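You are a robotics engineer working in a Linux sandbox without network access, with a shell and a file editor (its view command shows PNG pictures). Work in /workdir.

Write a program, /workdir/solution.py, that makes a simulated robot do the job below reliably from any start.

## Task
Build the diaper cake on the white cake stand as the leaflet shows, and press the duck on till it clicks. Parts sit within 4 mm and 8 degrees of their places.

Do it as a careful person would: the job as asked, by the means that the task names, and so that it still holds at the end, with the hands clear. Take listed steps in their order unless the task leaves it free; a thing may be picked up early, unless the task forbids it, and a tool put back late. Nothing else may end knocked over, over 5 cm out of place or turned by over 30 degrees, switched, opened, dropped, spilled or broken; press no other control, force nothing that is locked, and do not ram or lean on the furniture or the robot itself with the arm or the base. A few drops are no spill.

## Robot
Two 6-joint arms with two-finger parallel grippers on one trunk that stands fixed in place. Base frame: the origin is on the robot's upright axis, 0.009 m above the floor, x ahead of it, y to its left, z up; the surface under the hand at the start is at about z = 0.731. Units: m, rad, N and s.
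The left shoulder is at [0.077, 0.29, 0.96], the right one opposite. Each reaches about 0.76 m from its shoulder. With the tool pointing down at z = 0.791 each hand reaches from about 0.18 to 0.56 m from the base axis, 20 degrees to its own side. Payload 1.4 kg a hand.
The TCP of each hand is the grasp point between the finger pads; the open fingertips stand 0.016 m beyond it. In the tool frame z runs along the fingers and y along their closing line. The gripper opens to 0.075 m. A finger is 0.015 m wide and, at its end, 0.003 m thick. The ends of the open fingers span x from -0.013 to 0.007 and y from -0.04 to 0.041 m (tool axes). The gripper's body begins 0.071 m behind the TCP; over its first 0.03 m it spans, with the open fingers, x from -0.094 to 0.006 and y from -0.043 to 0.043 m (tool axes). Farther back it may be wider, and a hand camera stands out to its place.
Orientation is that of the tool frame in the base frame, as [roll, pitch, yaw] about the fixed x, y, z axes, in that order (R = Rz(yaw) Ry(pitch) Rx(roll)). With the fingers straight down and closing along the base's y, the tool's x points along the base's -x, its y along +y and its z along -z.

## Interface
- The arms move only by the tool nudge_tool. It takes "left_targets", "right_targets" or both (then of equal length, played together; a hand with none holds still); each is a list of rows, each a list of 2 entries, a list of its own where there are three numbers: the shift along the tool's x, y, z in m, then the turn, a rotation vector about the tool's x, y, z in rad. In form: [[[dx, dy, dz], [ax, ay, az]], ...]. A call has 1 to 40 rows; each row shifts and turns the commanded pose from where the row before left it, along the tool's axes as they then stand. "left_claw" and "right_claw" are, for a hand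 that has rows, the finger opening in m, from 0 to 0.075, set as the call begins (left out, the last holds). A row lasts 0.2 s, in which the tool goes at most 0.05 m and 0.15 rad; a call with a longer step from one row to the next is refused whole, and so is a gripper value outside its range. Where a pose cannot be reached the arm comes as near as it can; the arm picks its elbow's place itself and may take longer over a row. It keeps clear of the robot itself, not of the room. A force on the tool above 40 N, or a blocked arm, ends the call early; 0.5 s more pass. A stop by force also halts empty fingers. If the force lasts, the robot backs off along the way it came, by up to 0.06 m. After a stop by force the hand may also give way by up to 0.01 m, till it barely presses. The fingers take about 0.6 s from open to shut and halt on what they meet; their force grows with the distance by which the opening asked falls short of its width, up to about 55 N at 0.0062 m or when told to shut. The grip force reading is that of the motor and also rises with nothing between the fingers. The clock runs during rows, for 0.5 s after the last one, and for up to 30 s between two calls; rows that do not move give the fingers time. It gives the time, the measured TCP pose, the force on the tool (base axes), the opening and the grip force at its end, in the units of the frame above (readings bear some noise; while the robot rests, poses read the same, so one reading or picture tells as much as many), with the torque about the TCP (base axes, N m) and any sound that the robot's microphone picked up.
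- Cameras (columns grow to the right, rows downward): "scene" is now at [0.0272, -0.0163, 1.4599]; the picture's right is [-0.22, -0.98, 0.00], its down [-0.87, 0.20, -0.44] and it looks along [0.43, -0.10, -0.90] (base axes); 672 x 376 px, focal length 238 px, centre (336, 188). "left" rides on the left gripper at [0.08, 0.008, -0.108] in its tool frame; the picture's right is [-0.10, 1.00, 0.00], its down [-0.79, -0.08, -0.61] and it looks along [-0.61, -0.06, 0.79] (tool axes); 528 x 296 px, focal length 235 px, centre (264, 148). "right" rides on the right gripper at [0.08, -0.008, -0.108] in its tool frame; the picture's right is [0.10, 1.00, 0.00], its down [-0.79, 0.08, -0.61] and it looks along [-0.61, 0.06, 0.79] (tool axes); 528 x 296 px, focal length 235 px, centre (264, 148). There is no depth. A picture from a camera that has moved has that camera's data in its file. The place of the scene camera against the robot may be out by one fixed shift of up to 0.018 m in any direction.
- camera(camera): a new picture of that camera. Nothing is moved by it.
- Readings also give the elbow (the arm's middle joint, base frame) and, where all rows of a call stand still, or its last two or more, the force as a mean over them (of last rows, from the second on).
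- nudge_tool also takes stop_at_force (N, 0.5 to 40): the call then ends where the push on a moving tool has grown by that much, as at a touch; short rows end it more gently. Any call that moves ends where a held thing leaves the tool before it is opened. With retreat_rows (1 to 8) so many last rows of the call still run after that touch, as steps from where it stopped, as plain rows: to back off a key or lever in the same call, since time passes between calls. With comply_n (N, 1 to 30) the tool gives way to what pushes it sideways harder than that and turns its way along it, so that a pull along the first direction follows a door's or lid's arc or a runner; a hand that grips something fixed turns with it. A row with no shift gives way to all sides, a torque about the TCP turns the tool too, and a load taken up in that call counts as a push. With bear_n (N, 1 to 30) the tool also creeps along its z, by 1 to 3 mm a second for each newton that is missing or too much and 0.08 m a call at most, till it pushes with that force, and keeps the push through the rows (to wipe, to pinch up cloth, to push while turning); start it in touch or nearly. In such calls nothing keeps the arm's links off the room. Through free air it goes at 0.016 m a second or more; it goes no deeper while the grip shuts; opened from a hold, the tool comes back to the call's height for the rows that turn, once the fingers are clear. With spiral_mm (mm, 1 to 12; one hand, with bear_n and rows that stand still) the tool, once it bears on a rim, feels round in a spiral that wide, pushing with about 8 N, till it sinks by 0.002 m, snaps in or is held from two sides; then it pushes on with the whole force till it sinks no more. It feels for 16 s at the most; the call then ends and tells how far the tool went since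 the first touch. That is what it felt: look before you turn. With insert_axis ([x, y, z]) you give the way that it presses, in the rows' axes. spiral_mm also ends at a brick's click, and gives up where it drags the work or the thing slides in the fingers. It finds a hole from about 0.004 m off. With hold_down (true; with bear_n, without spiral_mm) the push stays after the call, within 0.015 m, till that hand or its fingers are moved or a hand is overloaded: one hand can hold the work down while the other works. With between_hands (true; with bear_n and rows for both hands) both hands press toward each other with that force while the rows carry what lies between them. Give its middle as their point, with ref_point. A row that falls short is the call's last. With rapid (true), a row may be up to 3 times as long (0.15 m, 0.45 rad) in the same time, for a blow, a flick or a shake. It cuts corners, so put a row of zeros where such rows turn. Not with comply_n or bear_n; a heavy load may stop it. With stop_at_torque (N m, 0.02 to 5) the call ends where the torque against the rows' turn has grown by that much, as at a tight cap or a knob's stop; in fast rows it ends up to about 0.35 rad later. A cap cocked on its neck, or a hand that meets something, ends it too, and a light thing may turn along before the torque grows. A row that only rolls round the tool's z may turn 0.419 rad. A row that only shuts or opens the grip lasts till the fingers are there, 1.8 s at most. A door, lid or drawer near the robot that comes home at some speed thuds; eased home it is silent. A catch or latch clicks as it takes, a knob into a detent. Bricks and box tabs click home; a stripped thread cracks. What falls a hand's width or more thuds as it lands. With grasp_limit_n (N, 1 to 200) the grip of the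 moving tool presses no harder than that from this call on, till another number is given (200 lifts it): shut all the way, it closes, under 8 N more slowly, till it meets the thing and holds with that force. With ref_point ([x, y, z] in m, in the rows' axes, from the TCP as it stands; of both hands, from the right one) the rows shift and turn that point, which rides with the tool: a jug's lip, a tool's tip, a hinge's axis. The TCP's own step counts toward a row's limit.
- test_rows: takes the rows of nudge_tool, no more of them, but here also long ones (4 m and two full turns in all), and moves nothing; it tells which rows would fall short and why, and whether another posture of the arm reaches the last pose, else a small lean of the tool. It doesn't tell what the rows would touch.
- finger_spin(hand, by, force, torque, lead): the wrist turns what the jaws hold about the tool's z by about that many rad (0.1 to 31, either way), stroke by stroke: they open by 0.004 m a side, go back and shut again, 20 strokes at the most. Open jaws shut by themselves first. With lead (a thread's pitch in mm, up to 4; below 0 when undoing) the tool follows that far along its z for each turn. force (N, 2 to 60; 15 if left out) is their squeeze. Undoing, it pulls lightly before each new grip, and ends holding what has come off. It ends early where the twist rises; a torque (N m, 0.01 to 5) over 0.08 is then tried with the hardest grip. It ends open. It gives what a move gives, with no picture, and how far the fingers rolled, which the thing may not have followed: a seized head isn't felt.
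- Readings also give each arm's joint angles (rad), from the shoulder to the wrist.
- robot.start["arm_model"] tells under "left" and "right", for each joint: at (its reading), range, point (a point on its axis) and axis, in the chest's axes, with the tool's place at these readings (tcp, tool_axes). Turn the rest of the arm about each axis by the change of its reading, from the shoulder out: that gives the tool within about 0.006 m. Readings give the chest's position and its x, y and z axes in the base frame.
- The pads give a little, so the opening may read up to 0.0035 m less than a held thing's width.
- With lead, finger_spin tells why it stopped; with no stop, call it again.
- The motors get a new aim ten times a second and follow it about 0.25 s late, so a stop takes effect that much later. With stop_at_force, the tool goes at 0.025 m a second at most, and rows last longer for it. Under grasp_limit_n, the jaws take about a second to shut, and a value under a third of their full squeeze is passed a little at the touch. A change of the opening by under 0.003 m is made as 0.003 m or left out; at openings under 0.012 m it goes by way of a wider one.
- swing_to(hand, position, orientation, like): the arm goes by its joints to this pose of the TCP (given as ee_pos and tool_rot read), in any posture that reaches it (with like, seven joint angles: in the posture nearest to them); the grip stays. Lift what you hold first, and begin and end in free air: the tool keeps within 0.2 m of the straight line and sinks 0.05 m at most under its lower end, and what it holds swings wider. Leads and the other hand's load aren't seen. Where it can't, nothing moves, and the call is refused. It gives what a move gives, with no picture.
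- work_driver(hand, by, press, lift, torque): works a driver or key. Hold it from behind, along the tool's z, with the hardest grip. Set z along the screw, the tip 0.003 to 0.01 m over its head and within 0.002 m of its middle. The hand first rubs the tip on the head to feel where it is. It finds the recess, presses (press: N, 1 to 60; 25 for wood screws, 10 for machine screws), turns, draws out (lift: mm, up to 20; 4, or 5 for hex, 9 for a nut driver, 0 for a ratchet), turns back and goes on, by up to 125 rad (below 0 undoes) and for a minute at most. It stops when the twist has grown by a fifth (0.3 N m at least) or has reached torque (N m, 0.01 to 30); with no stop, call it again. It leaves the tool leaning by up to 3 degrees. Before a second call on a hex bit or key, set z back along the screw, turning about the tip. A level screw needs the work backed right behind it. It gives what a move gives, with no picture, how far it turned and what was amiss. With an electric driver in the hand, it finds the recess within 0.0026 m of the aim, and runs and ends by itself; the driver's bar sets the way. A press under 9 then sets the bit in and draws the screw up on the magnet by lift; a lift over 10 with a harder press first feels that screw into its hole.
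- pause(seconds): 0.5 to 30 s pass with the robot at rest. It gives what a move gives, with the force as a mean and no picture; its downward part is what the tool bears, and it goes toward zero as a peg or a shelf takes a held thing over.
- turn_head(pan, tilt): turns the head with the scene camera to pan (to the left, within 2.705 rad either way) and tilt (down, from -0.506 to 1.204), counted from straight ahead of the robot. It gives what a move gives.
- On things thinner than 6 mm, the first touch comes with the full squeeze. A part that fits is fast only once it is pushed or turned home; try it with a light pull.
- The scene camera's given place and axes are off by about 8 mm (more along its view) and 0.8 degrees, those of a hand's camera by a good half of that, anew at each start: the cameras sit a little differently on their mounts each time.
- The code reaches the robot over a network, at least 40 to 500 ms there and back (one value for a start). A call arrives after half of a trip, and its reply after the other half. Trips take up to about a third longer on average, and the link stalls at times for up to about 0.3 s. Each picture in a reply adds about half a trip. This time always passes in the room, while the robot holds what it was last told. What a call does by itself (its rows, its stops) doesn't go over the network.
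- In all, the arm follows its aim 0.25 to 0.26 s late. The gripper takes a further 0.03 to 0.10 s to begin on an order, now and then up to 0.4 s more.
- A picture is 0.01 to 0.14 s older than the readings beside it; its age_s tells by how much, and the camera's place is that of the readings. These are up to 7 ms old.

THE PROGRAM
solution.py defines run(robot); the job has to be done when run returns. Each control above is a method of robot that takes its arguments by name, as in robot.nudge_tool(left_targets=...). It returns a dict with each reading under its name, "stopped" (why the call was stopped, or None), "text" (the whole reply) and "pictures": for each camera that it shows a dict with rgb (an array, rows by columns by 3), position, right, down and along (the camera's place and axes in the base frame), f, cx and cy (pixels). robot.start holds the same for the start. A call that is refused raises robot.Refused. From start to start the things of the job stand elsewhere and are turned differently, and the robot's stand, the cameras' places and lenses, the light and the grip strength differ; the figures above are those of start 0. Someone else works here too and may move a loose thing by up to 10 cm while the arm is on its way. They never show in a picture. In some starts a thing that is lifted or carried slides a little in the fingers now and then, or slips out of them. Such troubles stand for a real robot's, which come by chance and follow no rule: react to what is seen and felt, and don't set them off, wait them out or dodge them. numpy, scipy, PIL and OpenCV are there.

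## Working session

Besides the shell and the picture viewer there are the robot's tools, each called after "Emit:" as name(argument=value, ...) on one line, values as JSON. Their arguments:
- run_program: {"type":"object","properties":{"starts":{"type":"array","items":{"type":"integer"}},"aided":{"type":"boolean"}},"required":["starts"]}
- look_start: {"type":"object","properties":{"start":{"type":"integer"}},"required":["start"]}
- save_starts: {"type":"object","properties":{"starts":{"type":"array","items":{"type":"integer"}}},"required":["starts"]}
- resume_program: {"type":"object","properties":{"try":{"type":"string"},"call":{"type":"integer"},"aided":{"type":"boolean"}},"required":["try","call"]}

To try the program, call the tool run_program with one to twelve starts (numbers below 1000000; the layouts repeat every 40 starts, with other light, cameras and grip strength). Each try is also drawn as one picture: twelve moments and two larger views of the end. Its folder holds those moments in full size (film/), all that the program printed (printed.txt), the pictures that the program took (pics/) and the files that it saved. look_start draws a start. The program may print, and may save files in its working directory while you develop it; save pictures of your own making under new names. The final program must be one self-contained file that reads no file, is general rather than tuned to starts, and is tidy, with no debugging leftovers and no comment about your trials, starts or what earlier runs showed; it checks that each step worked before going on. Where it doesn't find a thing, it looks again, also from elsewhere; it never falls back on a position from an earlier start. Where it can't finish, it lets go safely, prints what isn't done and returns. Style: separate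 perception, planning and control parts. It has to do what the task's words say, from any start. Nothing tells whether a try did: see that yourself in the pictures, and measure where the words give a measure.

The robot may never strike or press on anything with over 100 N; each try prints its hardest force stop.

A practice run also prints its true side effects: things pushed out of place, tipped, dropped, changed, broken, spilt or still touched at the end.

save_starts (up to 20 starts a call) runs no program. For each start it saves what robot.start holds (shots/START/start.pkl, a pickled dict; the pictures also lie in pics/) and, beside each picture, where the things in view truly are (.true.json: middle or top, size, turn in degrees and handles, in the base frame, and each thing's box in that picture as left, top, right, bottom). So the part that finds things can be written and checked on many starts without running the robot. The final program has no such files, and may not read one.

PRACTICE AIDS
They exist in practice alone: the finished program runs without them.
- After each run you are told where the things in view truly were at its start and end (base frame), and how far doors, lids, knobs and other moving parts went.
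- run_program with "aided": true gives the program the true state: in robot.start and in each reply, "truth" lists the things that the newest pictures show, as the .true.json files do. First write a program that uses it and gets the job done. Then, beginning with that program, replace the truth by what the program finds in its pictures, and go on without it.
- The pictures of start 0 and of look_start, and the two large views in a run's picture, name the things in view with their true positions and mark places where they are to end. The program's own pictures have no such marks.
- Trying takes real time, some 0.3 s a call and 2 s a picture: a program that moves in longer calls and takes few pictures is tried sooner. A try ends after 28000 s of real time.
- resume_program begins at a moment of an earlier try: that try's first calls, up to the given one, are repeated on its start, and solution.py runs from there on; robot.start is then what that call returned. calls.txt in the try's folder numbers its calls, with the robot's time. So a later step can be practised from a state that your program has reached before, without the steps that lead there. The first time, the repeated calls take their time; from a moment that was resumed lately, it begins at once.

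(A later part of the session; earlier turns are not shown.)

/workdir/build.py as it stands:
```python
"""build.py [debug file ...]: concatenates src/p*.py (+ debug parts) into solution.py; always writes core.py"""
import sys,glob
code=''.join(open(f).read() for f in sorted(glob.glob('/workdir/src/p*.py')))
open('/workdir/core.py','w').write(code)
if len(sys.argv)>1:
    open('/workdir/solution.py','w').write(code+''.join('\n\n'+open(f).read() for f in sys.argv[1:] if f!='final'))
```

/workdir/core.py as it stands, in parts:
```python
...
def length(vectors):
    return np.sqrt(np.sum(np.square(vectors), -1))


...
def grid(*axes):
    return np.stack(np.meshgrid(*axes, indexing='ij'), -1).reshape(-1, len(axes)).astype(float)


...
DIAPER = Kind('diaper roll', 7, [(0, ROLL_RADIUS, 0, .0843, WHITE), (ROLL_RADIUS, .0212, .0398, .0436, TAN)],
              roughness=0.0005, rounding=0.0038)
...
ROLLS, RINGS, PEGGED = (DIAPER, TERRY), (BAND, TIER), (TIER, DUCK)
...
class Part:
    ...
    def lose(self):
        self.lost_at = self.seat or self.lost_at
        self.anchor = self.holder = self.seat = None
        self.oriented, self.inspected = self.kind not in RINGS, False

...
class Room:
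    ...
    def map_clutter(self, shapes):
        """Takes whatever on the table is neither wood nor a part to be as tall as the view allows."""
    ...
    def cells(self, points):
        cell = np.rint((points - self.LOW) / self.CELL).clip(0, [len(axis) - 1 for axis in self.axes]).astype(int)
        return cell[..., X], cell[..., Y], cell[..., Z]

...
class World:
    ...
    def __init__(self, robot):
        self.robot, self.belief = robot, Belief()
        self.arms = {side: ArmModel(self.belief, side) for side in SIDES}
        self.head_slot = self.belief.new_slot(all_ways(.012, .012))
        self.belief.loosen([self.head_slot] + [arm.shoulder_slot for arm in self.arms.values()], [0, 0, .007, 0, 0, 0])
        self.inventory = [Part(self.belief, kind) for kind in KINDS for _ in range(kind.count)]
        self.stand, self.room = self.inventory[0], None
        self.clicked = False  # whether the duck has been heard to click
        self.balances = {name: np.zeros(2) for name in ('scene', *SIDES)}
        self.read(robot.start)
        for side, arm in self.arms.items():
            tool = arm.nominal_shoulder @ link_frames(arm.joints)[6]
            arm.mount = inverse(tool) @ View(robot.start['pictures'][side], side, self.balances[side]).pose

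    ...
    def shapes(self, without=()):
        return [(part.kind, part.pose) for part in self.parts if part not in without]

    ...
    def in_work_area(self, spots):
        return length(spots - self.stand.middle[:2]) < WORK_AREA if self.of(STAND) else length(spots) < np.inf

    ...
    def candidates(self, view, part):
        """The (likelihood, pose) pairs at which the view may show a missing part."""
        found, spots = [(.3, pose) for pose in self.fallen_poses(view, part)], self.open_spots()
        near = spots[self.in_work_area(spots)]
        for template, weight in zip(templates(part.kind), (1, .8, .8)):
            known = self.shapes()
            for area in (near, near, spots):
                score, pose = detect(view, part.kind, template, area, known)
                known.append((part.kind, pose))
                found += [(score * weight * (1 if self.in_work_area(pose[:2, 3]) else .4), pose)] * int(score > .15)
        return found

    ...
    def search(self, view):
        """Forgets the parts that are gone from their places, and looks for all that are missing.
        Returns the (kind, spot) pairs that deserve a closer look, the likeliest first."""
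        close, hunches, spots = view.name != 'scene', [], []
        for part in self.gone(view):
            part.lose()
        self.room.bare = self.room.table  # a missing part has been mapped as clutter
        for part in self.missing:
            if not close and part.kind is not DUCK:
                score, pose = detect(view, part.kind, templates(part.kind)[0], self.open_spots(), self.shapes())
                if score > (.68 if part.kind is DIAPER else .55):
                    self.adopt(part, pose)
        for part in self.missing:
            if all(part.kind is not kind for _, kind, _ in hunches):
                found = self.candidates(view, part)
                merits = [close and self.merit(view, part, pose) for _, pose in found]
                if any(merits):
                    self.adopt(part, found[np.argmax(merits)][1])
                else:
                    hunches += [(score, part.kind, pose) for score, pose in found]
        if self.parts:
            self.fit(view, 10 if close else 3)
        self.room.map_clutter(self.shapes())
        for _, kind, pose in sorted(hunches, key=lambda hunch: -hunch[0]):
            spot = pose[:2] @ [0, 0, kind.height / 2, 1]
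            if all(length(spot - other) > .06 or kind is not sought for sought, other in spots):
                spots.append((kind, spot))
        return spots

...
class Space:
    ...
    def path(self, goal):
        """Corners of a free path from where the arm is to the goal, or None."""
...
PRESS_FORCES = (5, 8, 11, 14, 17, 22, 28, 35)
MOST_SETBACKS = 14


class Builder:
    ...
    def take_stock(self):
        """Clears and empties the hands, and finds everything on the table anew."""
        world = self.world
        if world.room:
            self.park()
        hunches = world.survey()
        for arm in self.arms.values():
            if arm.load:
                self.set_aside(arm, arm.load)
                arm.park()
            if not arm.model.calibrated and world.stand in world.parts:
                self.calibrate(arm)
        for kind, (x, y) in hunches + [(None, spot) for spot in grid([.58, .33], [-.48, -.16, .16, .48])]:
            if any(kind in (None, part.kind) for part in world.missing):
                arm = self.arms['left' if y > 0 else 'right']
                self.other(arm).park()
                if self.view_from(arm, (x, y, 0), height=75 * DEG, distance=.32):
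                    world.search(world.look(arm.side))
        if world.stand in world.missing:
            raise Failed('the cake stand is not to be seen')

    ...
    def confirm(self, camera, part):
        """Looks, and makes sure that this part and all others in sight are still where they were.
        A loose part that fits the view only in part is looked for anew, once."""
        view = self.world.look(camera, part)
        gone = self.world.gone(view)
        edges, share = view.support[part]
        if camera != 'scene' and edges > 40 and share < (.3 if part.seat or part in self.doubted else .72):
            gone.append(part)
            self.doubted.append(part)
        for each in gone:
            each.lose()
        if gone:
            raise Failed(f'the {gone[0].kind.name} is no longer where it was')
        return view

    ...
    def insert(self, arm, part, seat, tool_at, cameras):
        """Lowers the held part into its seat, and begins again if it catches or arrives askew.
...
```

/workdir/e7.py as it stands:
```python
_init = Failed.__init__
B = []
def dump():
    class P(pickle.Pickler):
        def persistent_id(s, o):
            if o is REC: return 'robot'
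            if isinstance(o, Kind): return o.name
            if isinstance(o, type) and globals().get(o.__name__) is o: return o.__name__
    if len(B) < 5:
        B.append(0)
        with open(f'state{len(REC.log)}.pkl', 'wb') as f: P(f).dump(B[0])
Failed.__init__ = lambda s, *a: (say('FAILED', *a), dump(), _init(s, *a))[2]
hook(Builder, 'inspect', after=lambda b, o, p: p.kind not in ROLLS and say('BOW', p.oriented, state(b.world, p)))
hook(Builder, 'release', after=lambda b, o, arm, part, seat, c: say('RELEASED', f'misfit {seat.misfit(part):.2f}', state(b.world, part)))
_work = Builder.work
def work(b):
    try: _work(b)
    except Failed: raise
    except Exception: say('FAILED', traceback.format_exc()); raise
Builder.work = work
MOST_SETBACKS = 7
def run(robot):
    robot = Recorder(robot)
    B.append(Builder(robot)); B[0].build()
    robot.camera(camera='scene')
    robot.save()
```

```bash
cd /workdir && cat > /tmp/e.py <<'E'
import sys; sys.path.insert(0,'/workdir'); from ed import *
sub('p2', """        self.clicked = False  # whether the duck has been heard to click
""", """        self.clicked = False  # whether the duck has been heard to click
        self.vacant = None  # where the table was free of clutter when no part was missing
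        self.refuted = []  # poses at which, since the last survey, a part has turned out not to be
""")
sub('p2', """        near = spots[self.in_work_area(spots)]
""", """        near = spots[self.in_work_area(spots)]
        if self.vacant is not None:
            near = near[self.vacant[self.room.cells(np.pad(near, ((0, 0), (0, 1))))[:2]]]
""")
sub('p2', """                if score > (.68 if part.kind is DIAPER else .55):
""", """                refuted = any(length((pose - wrong)[:2, 3]) < .015 for wrong in self.refuted)
                if score > (.68 if part.kind is DIAPER else .55) and not (refuted and part.kind in ROLLS):
""")
sub('p2', """        self.room.map_clutter(self.shapes())
        for _, kind""", """        self.room.map_clutter(self.shapes())
        self.vacant, self.refuted = self.vacant if self.missing else self.room.bare, []
        for _, kind""")
sub('p5', """        for each in gone:
            each.lose()
""", """        for each in gone:
            self.world.refuted.append(each.pose)
            each.lose()
""")
sub('p5', """[(None, spot) for spot in grid([.58, .33], [-.48, -.16, .16, .48])]:""", """[(None, spot) for spot in SWEEP]:""")
sub('p5', """MOST_SETBACKS = 14
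""", """MOST_SETBACKS = 14
SWEEP = np.vstack([grid([.46], [-.32, 0, .32]), grid([.58, .33], [-.48, -.16, .16, .48])])  # views that cover the table
""")
E
python /tmp/e.py && python build.py dbg.py e7.py e14.py && cat src/p4*.py
```

```text
# ======================================================================================
# Control: friction makes each joint trail its aim, so the aim leads by what was last needed.
# ======================================================================================

class Arm:
    PLAY = np.array([.004, .012, .011, .008, .007, .006])
    STIFFNESS = np.array([80, 80, 80, 11, 10, 10])  # N m per rad
    ROW_SHIFT, ROW_TURN, MOST_ROWS = 0.048, 0.145, 32

    def __init__(self, world, side):
        self.world, self.side, self.model = world, side, world.arms[side]
        self.aim, self.wanted = self.model.joints.copy(), self.model.joints.copy()
        self.way = np.ones(6, int)  # the way that each joint was last driven
        self.moved = np.zeros(6, bool)  # the joints that the last move drove
        self.lead = np.outer([0, 1, -1], self.PLAY)  # by way, then by joint
        self.aim_known = True  # not after the robot has changed it
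        self.reply = world.robot.start

    @staticmethod
    def steps(path):
        tools = link_frames(np.asarray(path))[:, 6]
        moves = inverse(tools[:-1]) @ tools[1:]
        return np.stack([moves[:, :3, 3], rotation_vector(moves)], 1)

    def row_counts(self, path):
        return (length(self.steps(path)) / [self.ROW_SHIFT, self.ROW_TURN]).max(1)

    def send(self, aims, claw=None, rest=0, **options):
        """Drives the aim through these joint angles. Tells whether the call ran to its end."""
        path = [self.aim]
        for aim in aims:
            count = int(1.1 * self.row_counts([path[-1], aim])[0]) + 1
            path += list(np.linspace(path[-1], aim, count + 1)[1:])
        path += [path[-1]] * rest
        if claw is not None:
            options[self.side + '_claw'] = float(np.clip(claw, 0, WIDE_OPEN))
        for first in range(0, len(path) - 1, self.MOST_ROWS):
            stretch = path[first:first + self.MOST_ROWS + 1]
            options[self.side + '_targets'] = self.steps(stretch).round(7).tolist()
            self.reply = self.world.robot.nudge_tool(**options)
            self.world.read(self.reply)
            self.aim = stretch[-1]
            if self.reply['stopped'] or any('out of reach' in key for key in self.reply):
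                self.wanted, self.aim_known = self.model.joints.copy(), False
                if self.reply['stopped'] or len(aims):
                    self.aim = self.wanted + (0 if self.reply['stopped'] else self.way * self.PLAY)
                    return False
                aimed, reached = link_frames(np.array([self.aim, self.wanted]))[:, 6]
                aimed[:3, :3] = reached[:3, :3]  # as it lets go, the robot gives up a wound-up turn
                self.aim = solve_joints(aimed)
        return True

    def find_aim(self):
        """Finds the aim in free air, by running up to it from both sides."""
        aim, ends = self.aim, []
        for way in (1, -1):
            self.check(self.send(aim - way * np.array([[.03], [.06], [.06], [.04], [.02], [.01], [0]]), rest=1))
            ends.append(self.model.joints)
        self.aim, self.aim_known, self.lead = np.mean(ends, 0), True, np.outer([0, 1, -1], self.PLAY)
        self.way, self.model.slack = -np.ones(6, int), -np.ones(6)

    def drive(self, path, free=True, **options):
        """Takes the joints through these angles, one row each. In free air it learns the leads."""
        aims, turning_point = [], self.model.joints
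        moved = np.zeros(6, bool)
        for joints in path:
            going = abs(joints - turning_point) > .003
            self.way = np.where(going, np.sign(joints - turning_point), self.way).astype(int)
            turning_point, moved = np.where(going, joints, turning_point), moved | going
            aims.append(np.where(moved, joints + self.lead[self.way, range(6)], self.aim))
        self.wanted, self.moved = np.array(path[-1]), moved
        done = self.send(np.clip(aims, JOINT_LOW - .005, JOINT_HIGH + .005), **options)
        self.model.slack = self.way.astype(float)
        if done and free:
            self.learn()
        return done

    def learn(self):
        teachable = self.moved & (self.aim > JOINT_LOW) & (self.aim < JOINT_HIGH)
        self.lead[self.way, range(6)] += .6 * teachable * np.clip(self.wanted - self.model.joints, -.02, .02)
        self.lead = self.lead.clip(-.045, .045)

    def follow(self, corners, pace=1.0, **options):
        """Goes along straight lines in joint space, easing in and out."""
        corners = np.vstack([self.model.joints, corners])
        dense = np.vstack([corners[:1]] + [np.linspace(a, b, 9)[1:] for a, b in zip(corners, corners[1:])])
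        covered_rows = np.r_[0, np.cumsum(self.row_counts(dense) + 1e-9)]
        count = int(covered_rows[-1] / (.8 * pace)) + 3
        speeds = np.minimum(np.minimum(np.arange(count), np.arange(count)[::-1]) + .7, 2.5)
        marks = np.cumsum(speeds) / speeds.sum() * covered_rows[-1]
        return self.drive(np.transpose([np.interp(marks, covered_rows, column) for column in dense.T]), **options)

    @property
    def load(self):
        return next((part for part in self.world.parts if part.holder is self.model), None)

    def check(self, done):
        why = self.reply['stopped'] or 'out of reach'
        for part in self.world.parts:
            if part.holder and ('left the tool' in why or part.holder.gap < GRIPS[part.kind].held[0]):
                part.lose()
                raise Slipped(f'the {part.kind.name} has slipped out of the fingers')
        if not done:
            raise self.setback(f'the {self.side} arm did not get there: {why}')

    def setback(self, why):
        """A failure, whose posture later plans will avoid."""
        self.model.setbacks.append(self.model.joints)
        return Failed(why)

    def travel(self, goal, **options):
        """Goes to these joint angles, clear of everything. Tells whether there was a way."""
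        path = Space(self.world, self.model, with_other_arm=True, with_load=True).path(goal)
        if path is not None:
            self.check(self.follow(path, .7 if self.load else 1, **options))
        return path is not None

    def park(self):
        goal = park_joints(self.side)
        if abs(goal - self.model.joints).max() > .1 and not self.travel(goal):
            raise Failed(f'the {self.side} arm finds no way back')
        if not self.aim_known:
            self.find_aim()

    def glide(self, tool, step=0.007, start=None, **options):
        """Moves the tool along a straight line to this pose."""
        start = self.model.tool if start is None else start
        move = np.r_[tool[:3, 3] - start[:3, 3], rotation_vector(tool @ inverse(start))]
        count = int(max(length(move[:3]), .12 * length(move[3:])) / step) + 1
        tools = np.array([displaced(start, share * move) for share in np.linspace(0, 1, count + 1)[1:]])
        self.check(self.drive(self.model.solve(tools, self.way_between(start, tool)), **options))

    def way_between(self, start, end):
        change = self.model.solve(end) - self.model.solve(start)
        return np.where(abs(change) > .003, np.sign(change), self.way)

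    def miss(self, tool, point=(0, 0, 0)):
        """How far a point that rides with the tool is from where this tool pose would have it."""
        return ((self.model.tool - tool) @ np.r_[point, 1])[:3]

    def settle(self, tool, tolerance, point=(0, 0, 0), upright_weight=0.5, tries=8):
        """Runs up to the pose, each joint the way it turns for going down, till the tool is there."""
        way = self.way_between(tool, shift(z=-.03) @ tool)
        joints = self.model.solve(tool, way)
        for attempt in range(tries):
            near = length(self.miss(tool, point) * [1, 1, upright_weight]) < tolerance * (1 + .1 * attempt)
            if near and (self.way == way)[1:4].all():
                break
            self.check(self.drive([joints - back * way * self.PLAY for back in (1, 1, .6, .25, 0)]))

    def lower(self, tool, depth):
        """Goes straight down from this pose in ever shorter stages, until something holds the tool up.
        Tells how far above the end it has stayed."""
        lead = self.lead.copy()
        for left in (.085, .06, .036, .018, .008, .003, 0):
            if left < depth - .004 or not left:
                goal = shift(z=left - depth) @ tool
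                self.glide(goal, min(.005, .0015 + left / 8), free=False)
                for _ in range(2):
                    if self.miss(goal)[Z] > (.005 if left else .0025):
                        self.learn()
                        self.glide(goal, .002, free=False)
                if self.miss(goal)[Z] > .005:
                    break
                if left:
                    self.learn()
        short = self.miss(shift(z=-depth) @ tool)[Z]
        if short > .003:
            self.lead = lead
        return short

    def feel_round(self, depth):
        """Circles ever wider with a light push down. Tells whether the tool has sunk that far."""
        start = self.model.tool
        for radius in (.0012, .002, .0028, .0036, .0045):
            spiral = circle(radius * np.minimum(np.arange(1, 15) / 3, 1), -.007, np.arange(14) * 30 * DEG)
            self.check(self.drive(self.model.solve(shift(*np.vstack([spiral, [0, 0, -.007]]).T) @ start), free=False))
            if self.miss(start)[Z] < -depth:
                return True
        return False

    def push_down(self, point, forces):
        """Presses a point of the tool straight down, harder and harder, and eases off again: each
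        joint is wound up like a spring by its share of the load. It ends at the duck's click."""
        frames, relaxed = self.model.frames(self.model.joints), self.aim
        axes = frames[range(6), :3, JOINT_AXES]
        wind_up = -np.cross(axes, carry(frames[6], point[None]) - frames[:6, :3, 3])[:, Z] / self.STIFFNESS
        for force in forces:
            before, loaded = self.model.tool, self.model.joints
            done = self.send(np.linspace(self.aim, relaxed + force * wind_up, 5)[1:], rest=2)
            if self.reply['stopped']:  # the aim is then where the joints stood before they sprang back
                self.aim = loaded
            if self.world.clicked or not done or length(self.miss(before, point)) > .008:
                break
        self.check(self.send(np.linspace(self.aim, relaxed, 9)[1:], rest=1))

    def rake(self, tool, stroke):
        self.glide(tool, .004, free=False)
        self.glide(shift(*stroke) @ tool, .003, start=tool, free=False)
        self.glide(shift(*-stroke / 8 + [0, 0, .05]) @ self.model.tool, free=False)

    def nip_and_draw(self, tool, stroke, opening):
        for short in (.022, .01, 0):
            self.glide(self.model.nearest(tool @ shift(z=-short), (0, 0, .016)), .003)
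            self.settle(self.model.nearest(tool @ shift(z=-short), (0, 0, .016)), .0015, upright_weight=1, tries=3)
        self.grip(0, LIGHT_GRIP)
        self.glide(shift(*stroke) @ tool, .004, start=tool, free=False)
        self.grip(opening)
        self.glide(self.model.tool @ shift(z=-.04), .004)

    def grip(self, opening, force=200):
        self.check(self.send([], claw=opening, rest=1, grasp_limit_n=force))
```

```bash
cd /workdir && cat > /tmp/e.py <<'E'
import sys; sys.path.insert(0,'/workdir'); from ed import *
sub('p2', """        self.vacant = None  # where the table was free of clutter when no part was missing
""", """        self.vacant = False  # where the table has been free of clutter while no part was missing
""")
sub('p2', """        if self.vacant is not None:
""", """        if np.any(self.vacant):
""")
sub('p2', """        self.vacant, self.refuted = self.vacant if self.missing else self.room.bare, []
""", """        self.vacant, self.refuted = self.vacant | self.room.bare & (not self.missing), []
""")
E
python /tmp/e.py && python build.py dbg.py e7.py e14.py && cat src/p3*.py | sed -n 1,290p
```

```text
# ======================================================================================
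# Planning: clearances, paths, viewpoints, grasps and the order of moves
# ======================================================================================

TURNS = round_angles(36)  # the ways round in which grasps and set-downs are tried
TRAVEL_MARGIN = 0.022
TRAVEL_FLOOR = 0.088  # no loose thing on the table is taller
BRUSH = 0.002  # the share of the usual clearance that is given up where there is no other way


def park_joints(side):
    return np.array([1.05 * SIDES[side], -.4, 1.9, 1.1, 0, 0])


def part_balls(kind):
    """A carried part as balls in its own frame."""
    if kind in RINGS:
        rim = np.vstack([circle(kind.radius - .006, z, round_angles(24)) for z in (.008, .036)])
        floor = np.vstack([circle(radius, .008, round_angles(12)) for radius in (.02, .038)])
        centres = np.vstack([rim, floor])
        return np.c_[centres, np.full(len(centres), .01)]
    if kind is DUCK:
        return np.array([[0, 0, .011, .016], [0, 0, .038, .033]])
    return ball_row((0, 0, .017), (0, 0, .068), .023, 4)


class Space:
    """The room that one arm has, as things stand."""

    def __init__(self, world, model, without=(), with_other_arm=False, with_load=False, brush=0.0):
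        self.model, self.room = model, world.room
        self.brush = brush  # it may come closer than usual to the parts, and so to its joints' limits
        self.shapes = [(part.kind, part.pose) for part in world.parts
                       if part not in without and part.holder is not model]
        self.other = np.zeros((0, 4))
        if with_other_arm:
            self.other = coarse_balls(next(arm for arm in world.arms.values() if arm is not model))
        self.load = [np.c_[carry(part.local, balls[:, :3]), balls[:, 3]] for part in world.parts
                     if with_load and part.holder is model for balls in [part_balls(part.kind)]]

    def balls(self, frames, gap):
        hand = np.vstack(hand_pieces(self.model.gap if gap is None else gap))
        hand[:, 3] += np.interp(hand[:, Z], (-.07, -.005), (.003, 0))  # less sure away from the tips
        groups = list(LINK_BALLS.items()) + [(6, np.vstack([hand] + self.load))]
        centres = [carry(frames[:, i].astype(np.float32), balls[:, :3].astype(np.float32)) for i, balls in groups]
        return np.hstack(centres), np.concatenate([balls[:, 3] for _, balls in groups]).astype(np.float32)

    def own_clearance(self, joints, gap):
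        """How far the hand is from where the robot, which goes by its readings, would stop it short of its body."""
        frames, hand = self.model.nominal_shoulder @ link_frames(joints), slice(LINK_BALL_COUNT, None)
        centres, radii = self.balls(frames, gap)
        radii[len(radii) - sum(map(len, self.load)):] -= .012  # it keeps more room than a load needs
        upper_arm = carry(inverse(frames[:, 1]), centres[:, hand])
        upper_arm[..., Z] -= upper_arm[..., Z].clip(0, LINKS[1, Z, 3])
        return (np.minimum(body_distance(centres[:, hand]), length(upper_arm) - .04) - radii[hand]).min(1)

    def clearance(self, joints, gap=None, floor=0.0, enough=0.04):
        """The least distance between the arm and anything else, for each row of joint angles."""
        if len(joints) > 1500:
            return np.concatenate([self.clearance(half, gap, floor, enough) for half in np.array_split(joints, 2)])
        centres, radii = self.balls(self.model.frames(joints), gap)
        from_room = np.minimum(centres[..., Z] - floor, self.room.distance(centres) - .004) - radii
        least = np.minimum(from_room.min(1), enough)
        low, high = (centres - radii[:, None]).min(1), (centres + radii[:, None]).max(1)
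        near = np.flatnonzero(centres[:, LINK_BALL_COUNT:, X].min(1) < .24)
        if len(near):
            least[near] = np.minimum(least[near], self.own_clearance(joints[near], gap) + 3 * self.brush)
        fore = slice(len(LINK_BALLS[1]), LINK_BALL_COUNT)
        least = np.minimum(least, (body_distance(centres[:, fore]) - radii[fore] - .005).min(1))
        for kind, pose in self.shapes:
            corners = carry(pose, grid([-1, 1], [-1, 1], [0, 1]) * [kind.radius, kind.radius, kind.height])
            near = np.flatnonzero((np.maximum(corners.min(0) - high, low - corners.max(0)) < least[:, None]).all(1))
            if len(near):
                local = carry(inverse(pose).astype(np.float32), centres[near])
                least[near] = np.minimum(least[near], (kind.distance(local) - radii).min(1) + self.brush)
        for ball in self.other.astype(np.float32):
            near = np.flatnonzero((np.maximum(ball[:3] - high, low - ball[:3]) < least[:, None] + ball[3]).all(1))
            if len(near):
                least[near] = np.minimum(least[near], (length(centres[near] - ball[:3]) - radii).min(1) - ball[3])
        return np.where(joint_room(joints) > -.04, least, -1)

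    def way_out(self, joints):
        """Short straight moves from a tight place to where the arm can travel. A load is taken away
        from the table's edge before it is lifted high."""
        steps = np.vstack([[0, 0, .03], circle(.018, .026, round_angles(8)), circle(.022, .004, round_angles(8))])
        path = [joints]
        for _ in range(12):
            here, above_floor = (self.clearance(path[-1][None], floor=floor)[0] for floor in (0, TRAVEL_FLOOR))
            if above_floor >= TRAVEL_MARGIN:
                break
            tools = shift(*steps.T) @ self.model.frames(path[-1])[6]
            ends = self.model.solve(tools)
            middles, clear = self.clearance((ends + path[-1]) / 2), self.clearance(ends)
            safe = (joint_room(ends) > 0) & (np.minimum(middles, clear) > min(here - .0007, .012))
            if not safe.any():
                break
            brink = self.room.brink(tools[:, :3, 3], .14) * (len(path) < 6)
            gain = (clear + 2 * self.clearance(ends, floor=TRAVEL_FLOOR) + .3 * steps[:, Z]
                    - 20 * len(self.load) * brink ** 2)
            path.append(ends[np.where(safe, gain, -9).argmax()])
        return path

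    def path(self, goal):
        """Corners of a free path from where the arm is to the goal, or None."""
        if self.clearance(goal[None])[0] < -.002:
            return None
        first, last = self.way_out(self.model.joints), self.way_out(goal)
        ends = np.array([first[-1], last[-1]])
        floor = min(TRAVEL_FLOOR, min(self.clearance(ends, floor=1.0)) + 1.0 - TRAVEL_MARGIN)
        margin = min(TRAVEL_MARGIN, min(self.clearance(ends, floor=floor))) - .003
        if margin < .002:
            return None

        def free(a, b):
            count = int(abs(a - b) @ [.6, .6, .45, .3, .2, .1] / .02) + 2
            return self.clearance(np.linspace(a, b, count), floor=floor, enough=.03).min() >= margin

        if free(*ends):
            return first[1:] + last[::-1]
        random = np.random.default_rng(0)
        mix = random.dirichlet([1, 1, .6], 240) @ np.vstack([ends, np.r_[ends[:, 0].mean(), -.3, 1.4, 1, 0, 0]])
        nodes = mix + random.normal(size=mix.shape) * random.uniform(.05, .45, (len(mix), 1))
        nodes = np.vstack([ends, nodes[(joint_room(nodes) > .05) & (self.clearance(nodes, floor=floor) > .03)]])
        costs = length((nodes[:, None] - nodes) * [1, 1, .8, .5, .4, .25]) + .1
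        costs[0, 1] = costs[1, 0] = 0
        checked = set()
        for _ in range(400):
            before = csgraph.dijkstra(costs, indices=1, return_predecessors=True)[1]
            if before[0] < 0:
                break
            route = [0]
            while route[-1] != 1:
                route.append(before[route[-1]])
            for a, b in zip(route, route[1:]):
                if (a, b) not in checked and not free(nodes[a], nodes[b]):
                    costs[a, b] = costs[b, a] = 0
                    break
                checked.add((a, b))
            else:
                return first[1:] + list(nodes[route[1:-1]]) + last[::-1]
        return None

    def rate(self, tools, gap, tightest=0.001):
        """The cost of passing through the tool poses along the first axis; infinite if it can't be."""
        joints = self.model.solve(tools)
        room = joint_room(joints).min(0)
        able = room > .015 - 20 * self.brush
        clear = np.full(room.shape, -1.0)
        clear[able] = 0.012
        for stage in joints[::-1]:
            if able.any():
                clear[able] = np.minimum(clear[able], self.clearance(stage[able], gap, enough=.012))
                able &= clear > tightest
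        cost = (2 * np.exp(-room / .12) + 8 * np.exp(-room / .03) + 4 * np.exp(-abs(clear - tightest) / .003)
                + .12 * np.sum(joints[-1][..., 4:] ** 2, -1)
                + sum(3 * np.exp(-(length(joints[-1] - setback) / .3) ** 2) for setback in self.model.setbacks))
        return np.where(able, cost, np.inf)


def coarse_balls(model, joints=None):
    """An arm as a few large balls in the world."""
    frames = model.frames(model.joints if joints is None else joints)
    hand = np.array([[-.01, -.03, -.01, .034], [-.01, .03, -.01, .034], [-.02, 0, -.065, .07],
                     [-.06, 0, -.08, .062], [.07, 0, -.118, .036], [-.044, 0, -.165, .055]])
    return np.vstack([np.c_[carry(frames[i], balls[:, :3]), balls[:, 3] + .012]
                      for i, balls in [(6, hand)] + list(LINK_BALLS.items())])


def viewpoints(world, model, target, side=None, height=50 * DEG, distance=0.24, work=()):
    """Joint angles, best first, from which the hand camera sees the target point. side is the wanted
    compass direction from the target; work, tool poses of the other arm to see past and keep off."""
    target = np.asarray(target)
    compass, slope, far, aside, over = grid(round_angles(24), np.arange(3, 90, 12) * DEG, np.arange(.17, .5, .05),
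                                            [-.4, 0, .4], [.1, .3]).T
    eyes = target + circle(far * np.cos(slope), far * np.sin(slope), compass)
    level = np.arctan2(-model.mount[X, Z], model.mount[Z, Z])
    aims = pointing(compass + np.pi + aside / np.maximum(np.cos(slope), .3), np.pi / 2 - slope + over - level)
    tools = shift(*eyes.T) @ aims @ shift(*-model.mount[:3, 3])
    joints = model.solve(tools)
    cost = (((slope - height) / .4) ** 2 + (np.log(far / distance) / .35) ** 2
            + abs(aside) * np.where(over < .2, 8, 2.5)
            + np.exp(-joint_room(joints) / .15) + .12 * length(joints - model.joints))
    if side is not None:
        cost += (wrap(compass - side) / .5) ** 2
    order = np.flatnonzero(joint_room(joints) > .04)
    space = Space(world, model, with_load=True)
    worker = next(arm for arm in world.arms.values() if arm is not model)
    for tool in work:
        space.other = np.vstack([space.other, coarse_balls(worker, worker.solve(tool))])
        balls, sights = np.vstack(worker.pieces(worker.solve(tool))), (eyes[order] - target) / far[order, None]
        along = np.clip(sights @ (balls[:, :3] - target).T, .005, far[order, None])
        beside = length(target + along[..., None] * sights[:, None] - balls[:, :3]) - balls[:, 3]
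        cost[order] += 6 * np.clip(1 - beside / (.008 + .12 * along), 0, 1).max(1)
    order = order[np.argsort(cost[order])]
    for batch in np.array_split(order, len(order) // 100 + 1):
        yield from joints[batch][space.clearance(joints[batch], WIDE_OPEN, TRAVEL_FLOOR) > .03]


def bite(pitch, depth, reach=np.inf):
    """Tool pose, from the top of an upright thing, with the fingertips that far down it. They are
    centred on its axis, but reach past it by no more than that."""
    corners = np.array([[.0072, 0, -.055], [.0072, 0, .014], [.0045, 0, .016], [-.009, 0, .0134], [-.057, 0, -.044]])
    rim = carry(pointing(0, pitch), np.vstack([np.linspace(a, b, 80) for a, b in zip(corners, corners[1:])]))
    height = -depth - rim[:, Z].min()
    sunk = rim[rim[:, Z] + height < 0, X]
    return shift(min(np.ptp(sunk) / 2, reach) - sunk.max(), 0, height) @ pointing(0, pitch)


def pinch(pitch):
    """Tool pose that has the middle of the pads at the origin."""
    return pointing(0, pitch) @ shift(.003, 0, -.007)


LIGHT_GRIP = 6  # N
# At the end of the arm's reach a roll is held by the fingertips: pitch, depth, reach saved and cost.
FAR_PINCHES = ((72.5, .0095, 0, 2), (73.5, .009, .004, 5), (74.5, .008, .008, 12))


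class Grip:
    """The grasps of a kind of part: tool poses in its frame and their costs, by family and way round."""

    def __init__(self, families, ways, width, opening, force, held):
        self.tools = turn(Z, TURNS) @ np.array([tool for tool, _ in families])[:, None]
        self.costs = np.array([cost for _, cost in families])[:, None] + np.where(ways, 0, np.inf)
        self.width, self.opening, self.force = width, opening, force
        self.held = held  # the least and the most that the opening reads with the part held


def make_grip(kind):
    if kind in ROLLS:
        pitches = np.array([0, 15, 30, 45, 57, 67, 74]) * DEG
        families = [(shift(z=kind.height - .013) @ pinch(pitch), .6 * pitch ** 2) for pitch in pitches[:-1]]
        families += [(shift(z=kind.height) @ bite(pitch, .013), 1 + .6 * pitch ** 2) for pitch in pitches]
        families += [(shift(z=kind.height - depth) @ pinch(pitch * DEG) @ shift(z=-short), cost)
                     for pitch, depth, short, cost in FAR_PINCHES]
        # One that lies end on to the robot can only be reached with the hand leaning the other way.
        families += [(shift(z=kind.height - .013) @ pinch(pitch * DEG), 8) for pitch in (-32, -47, -65)]
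        if kind is TERRY:  # the last one is held from where its neighbours stand
            families += [(shift(z=kind.height) @ bite(pitch, .019, .0055), .7 + .6 * pitch ** 2)
                         for pitch in pitches[2:-1]]
        return Grip(families, TURNS >= 0, 2 * ROLL_RADIUS, .068, 15, (.025, .047))
    if kind in RINGS:
        wall = shift(kind.tubes[-1][0] - .0014, 0, kind.height - .013)
        families = [(wall @ turn(Z, way) @ shift(.0055 * np.tan(pitch)) @ pinch(pitch), pitch ** 2)
                    for pitch in np.array([0, 15, 30, 42, 52, 60]) * DEG for way in (-90 * DEG, 90 * DEG)]
        return Grip(families, abs(wrap(TURNS - BOW)) * kind.radius > .045, .005, .03, 25, (.001, .014))
    # The duck is held by chest and rump, with the finger's edge just under its tail.
    under_tail = {-150: .001, -135: .002, -120: .001, -105: 0, -90: 0, -75: 0, -60: .001, 70: -.011, 80: -.0095,
                  90: -.008, 100: -.0065, 110: -.0055, 120: -.005, 130: -.0045, 140: -.0045, 150: -.004, 160: -.004}
    families = [(shift(z=.03) @ turn(Z, -90 * DEG) @ pointing(0, pitch * DEG) @ shift(-contact, 0, -.0065),
                 (abs(contact + .003) / .0065) ** 4) for pitch, contact in under_tail.items()]
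    # Held by head and socket, it can only be turned round on the table.
    families += [(inverse(DUCK_LYING) @ shift(.008, -.001, .016) @ turn(Z, way) @ pinch(pitch), 2)
                 for pitch in np.array([0, 20, 35, 42, 48]) * DEG
                 for way in np.array([-5, 10, 25, 175, 190, 205]) * DEG]
    families += [(mirrored(tool), cost) for tool, cost in families]
    # Standing on the table, it can only be held by its flanks.
    families += [(shift(z=.03) @ turn(Z, way) @ pinch(pitch), 12)
                 for pitch in np.array([0, 20, 35, 48]) * DEG for way in (0, np.pi)]
    return Grip(families, TURNS == 0, .066, WIDE_OPEN, 20, (.03, .072))


def resting(part):
    """How a part is set down on the table."""
    stands = abs(part.local[Y, Y]) > .9 if part.holder else part.pose[Z, Z] > .9 and not part.seat
    if stands or part.kind is not DUCK:
        return np.eye(4)
    left_side_up = (-part.local[Z, Y] if part.holder else part.pose[Z, Y]) > -.2
    return DUCK_LYING if left_side_up else mirrored(DUCK_LYING)


GRIPS = {kind: make_grip(kind) for kind in KINDS if kind is not STAND}
SET_DOWN_COST, HOPELESS = 6, 100
ALLOWED_SHIFT, ALLOWED_TURN = 0.004, 8 * DEG
DUCK_SEAT = 0.2002  # where the duck rests on the peg; it clicks home a millimetre lower
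# Where the fingers lack room, a roll is let go higher up and leaning outward: poses in its seat, and costs.
RELEASES = [(shift(z=drop + .012) @ turn(Y, lean * DEG) @ shift(z=-.012), cost)
            for drop, lean, cost in ((.001, 0, 0), (.0015, 2, .5), (.005, 3, 1.5), (.012, 4, 3.5), (.015, 0, 4.5))]


class Seat:
    """A place for a part, on the table or in the stand's frame, and the way into it."""

    def __init__(self, kind, pose, approach=(0, 0, .04), hover=0.012, stand=None, precision=0.004):
        self.kind, self.local, self.stand = kind, pose, stand
        self.approach, self.hover, self.precision = np.array(approach), hover, precision
        self.home = self
```

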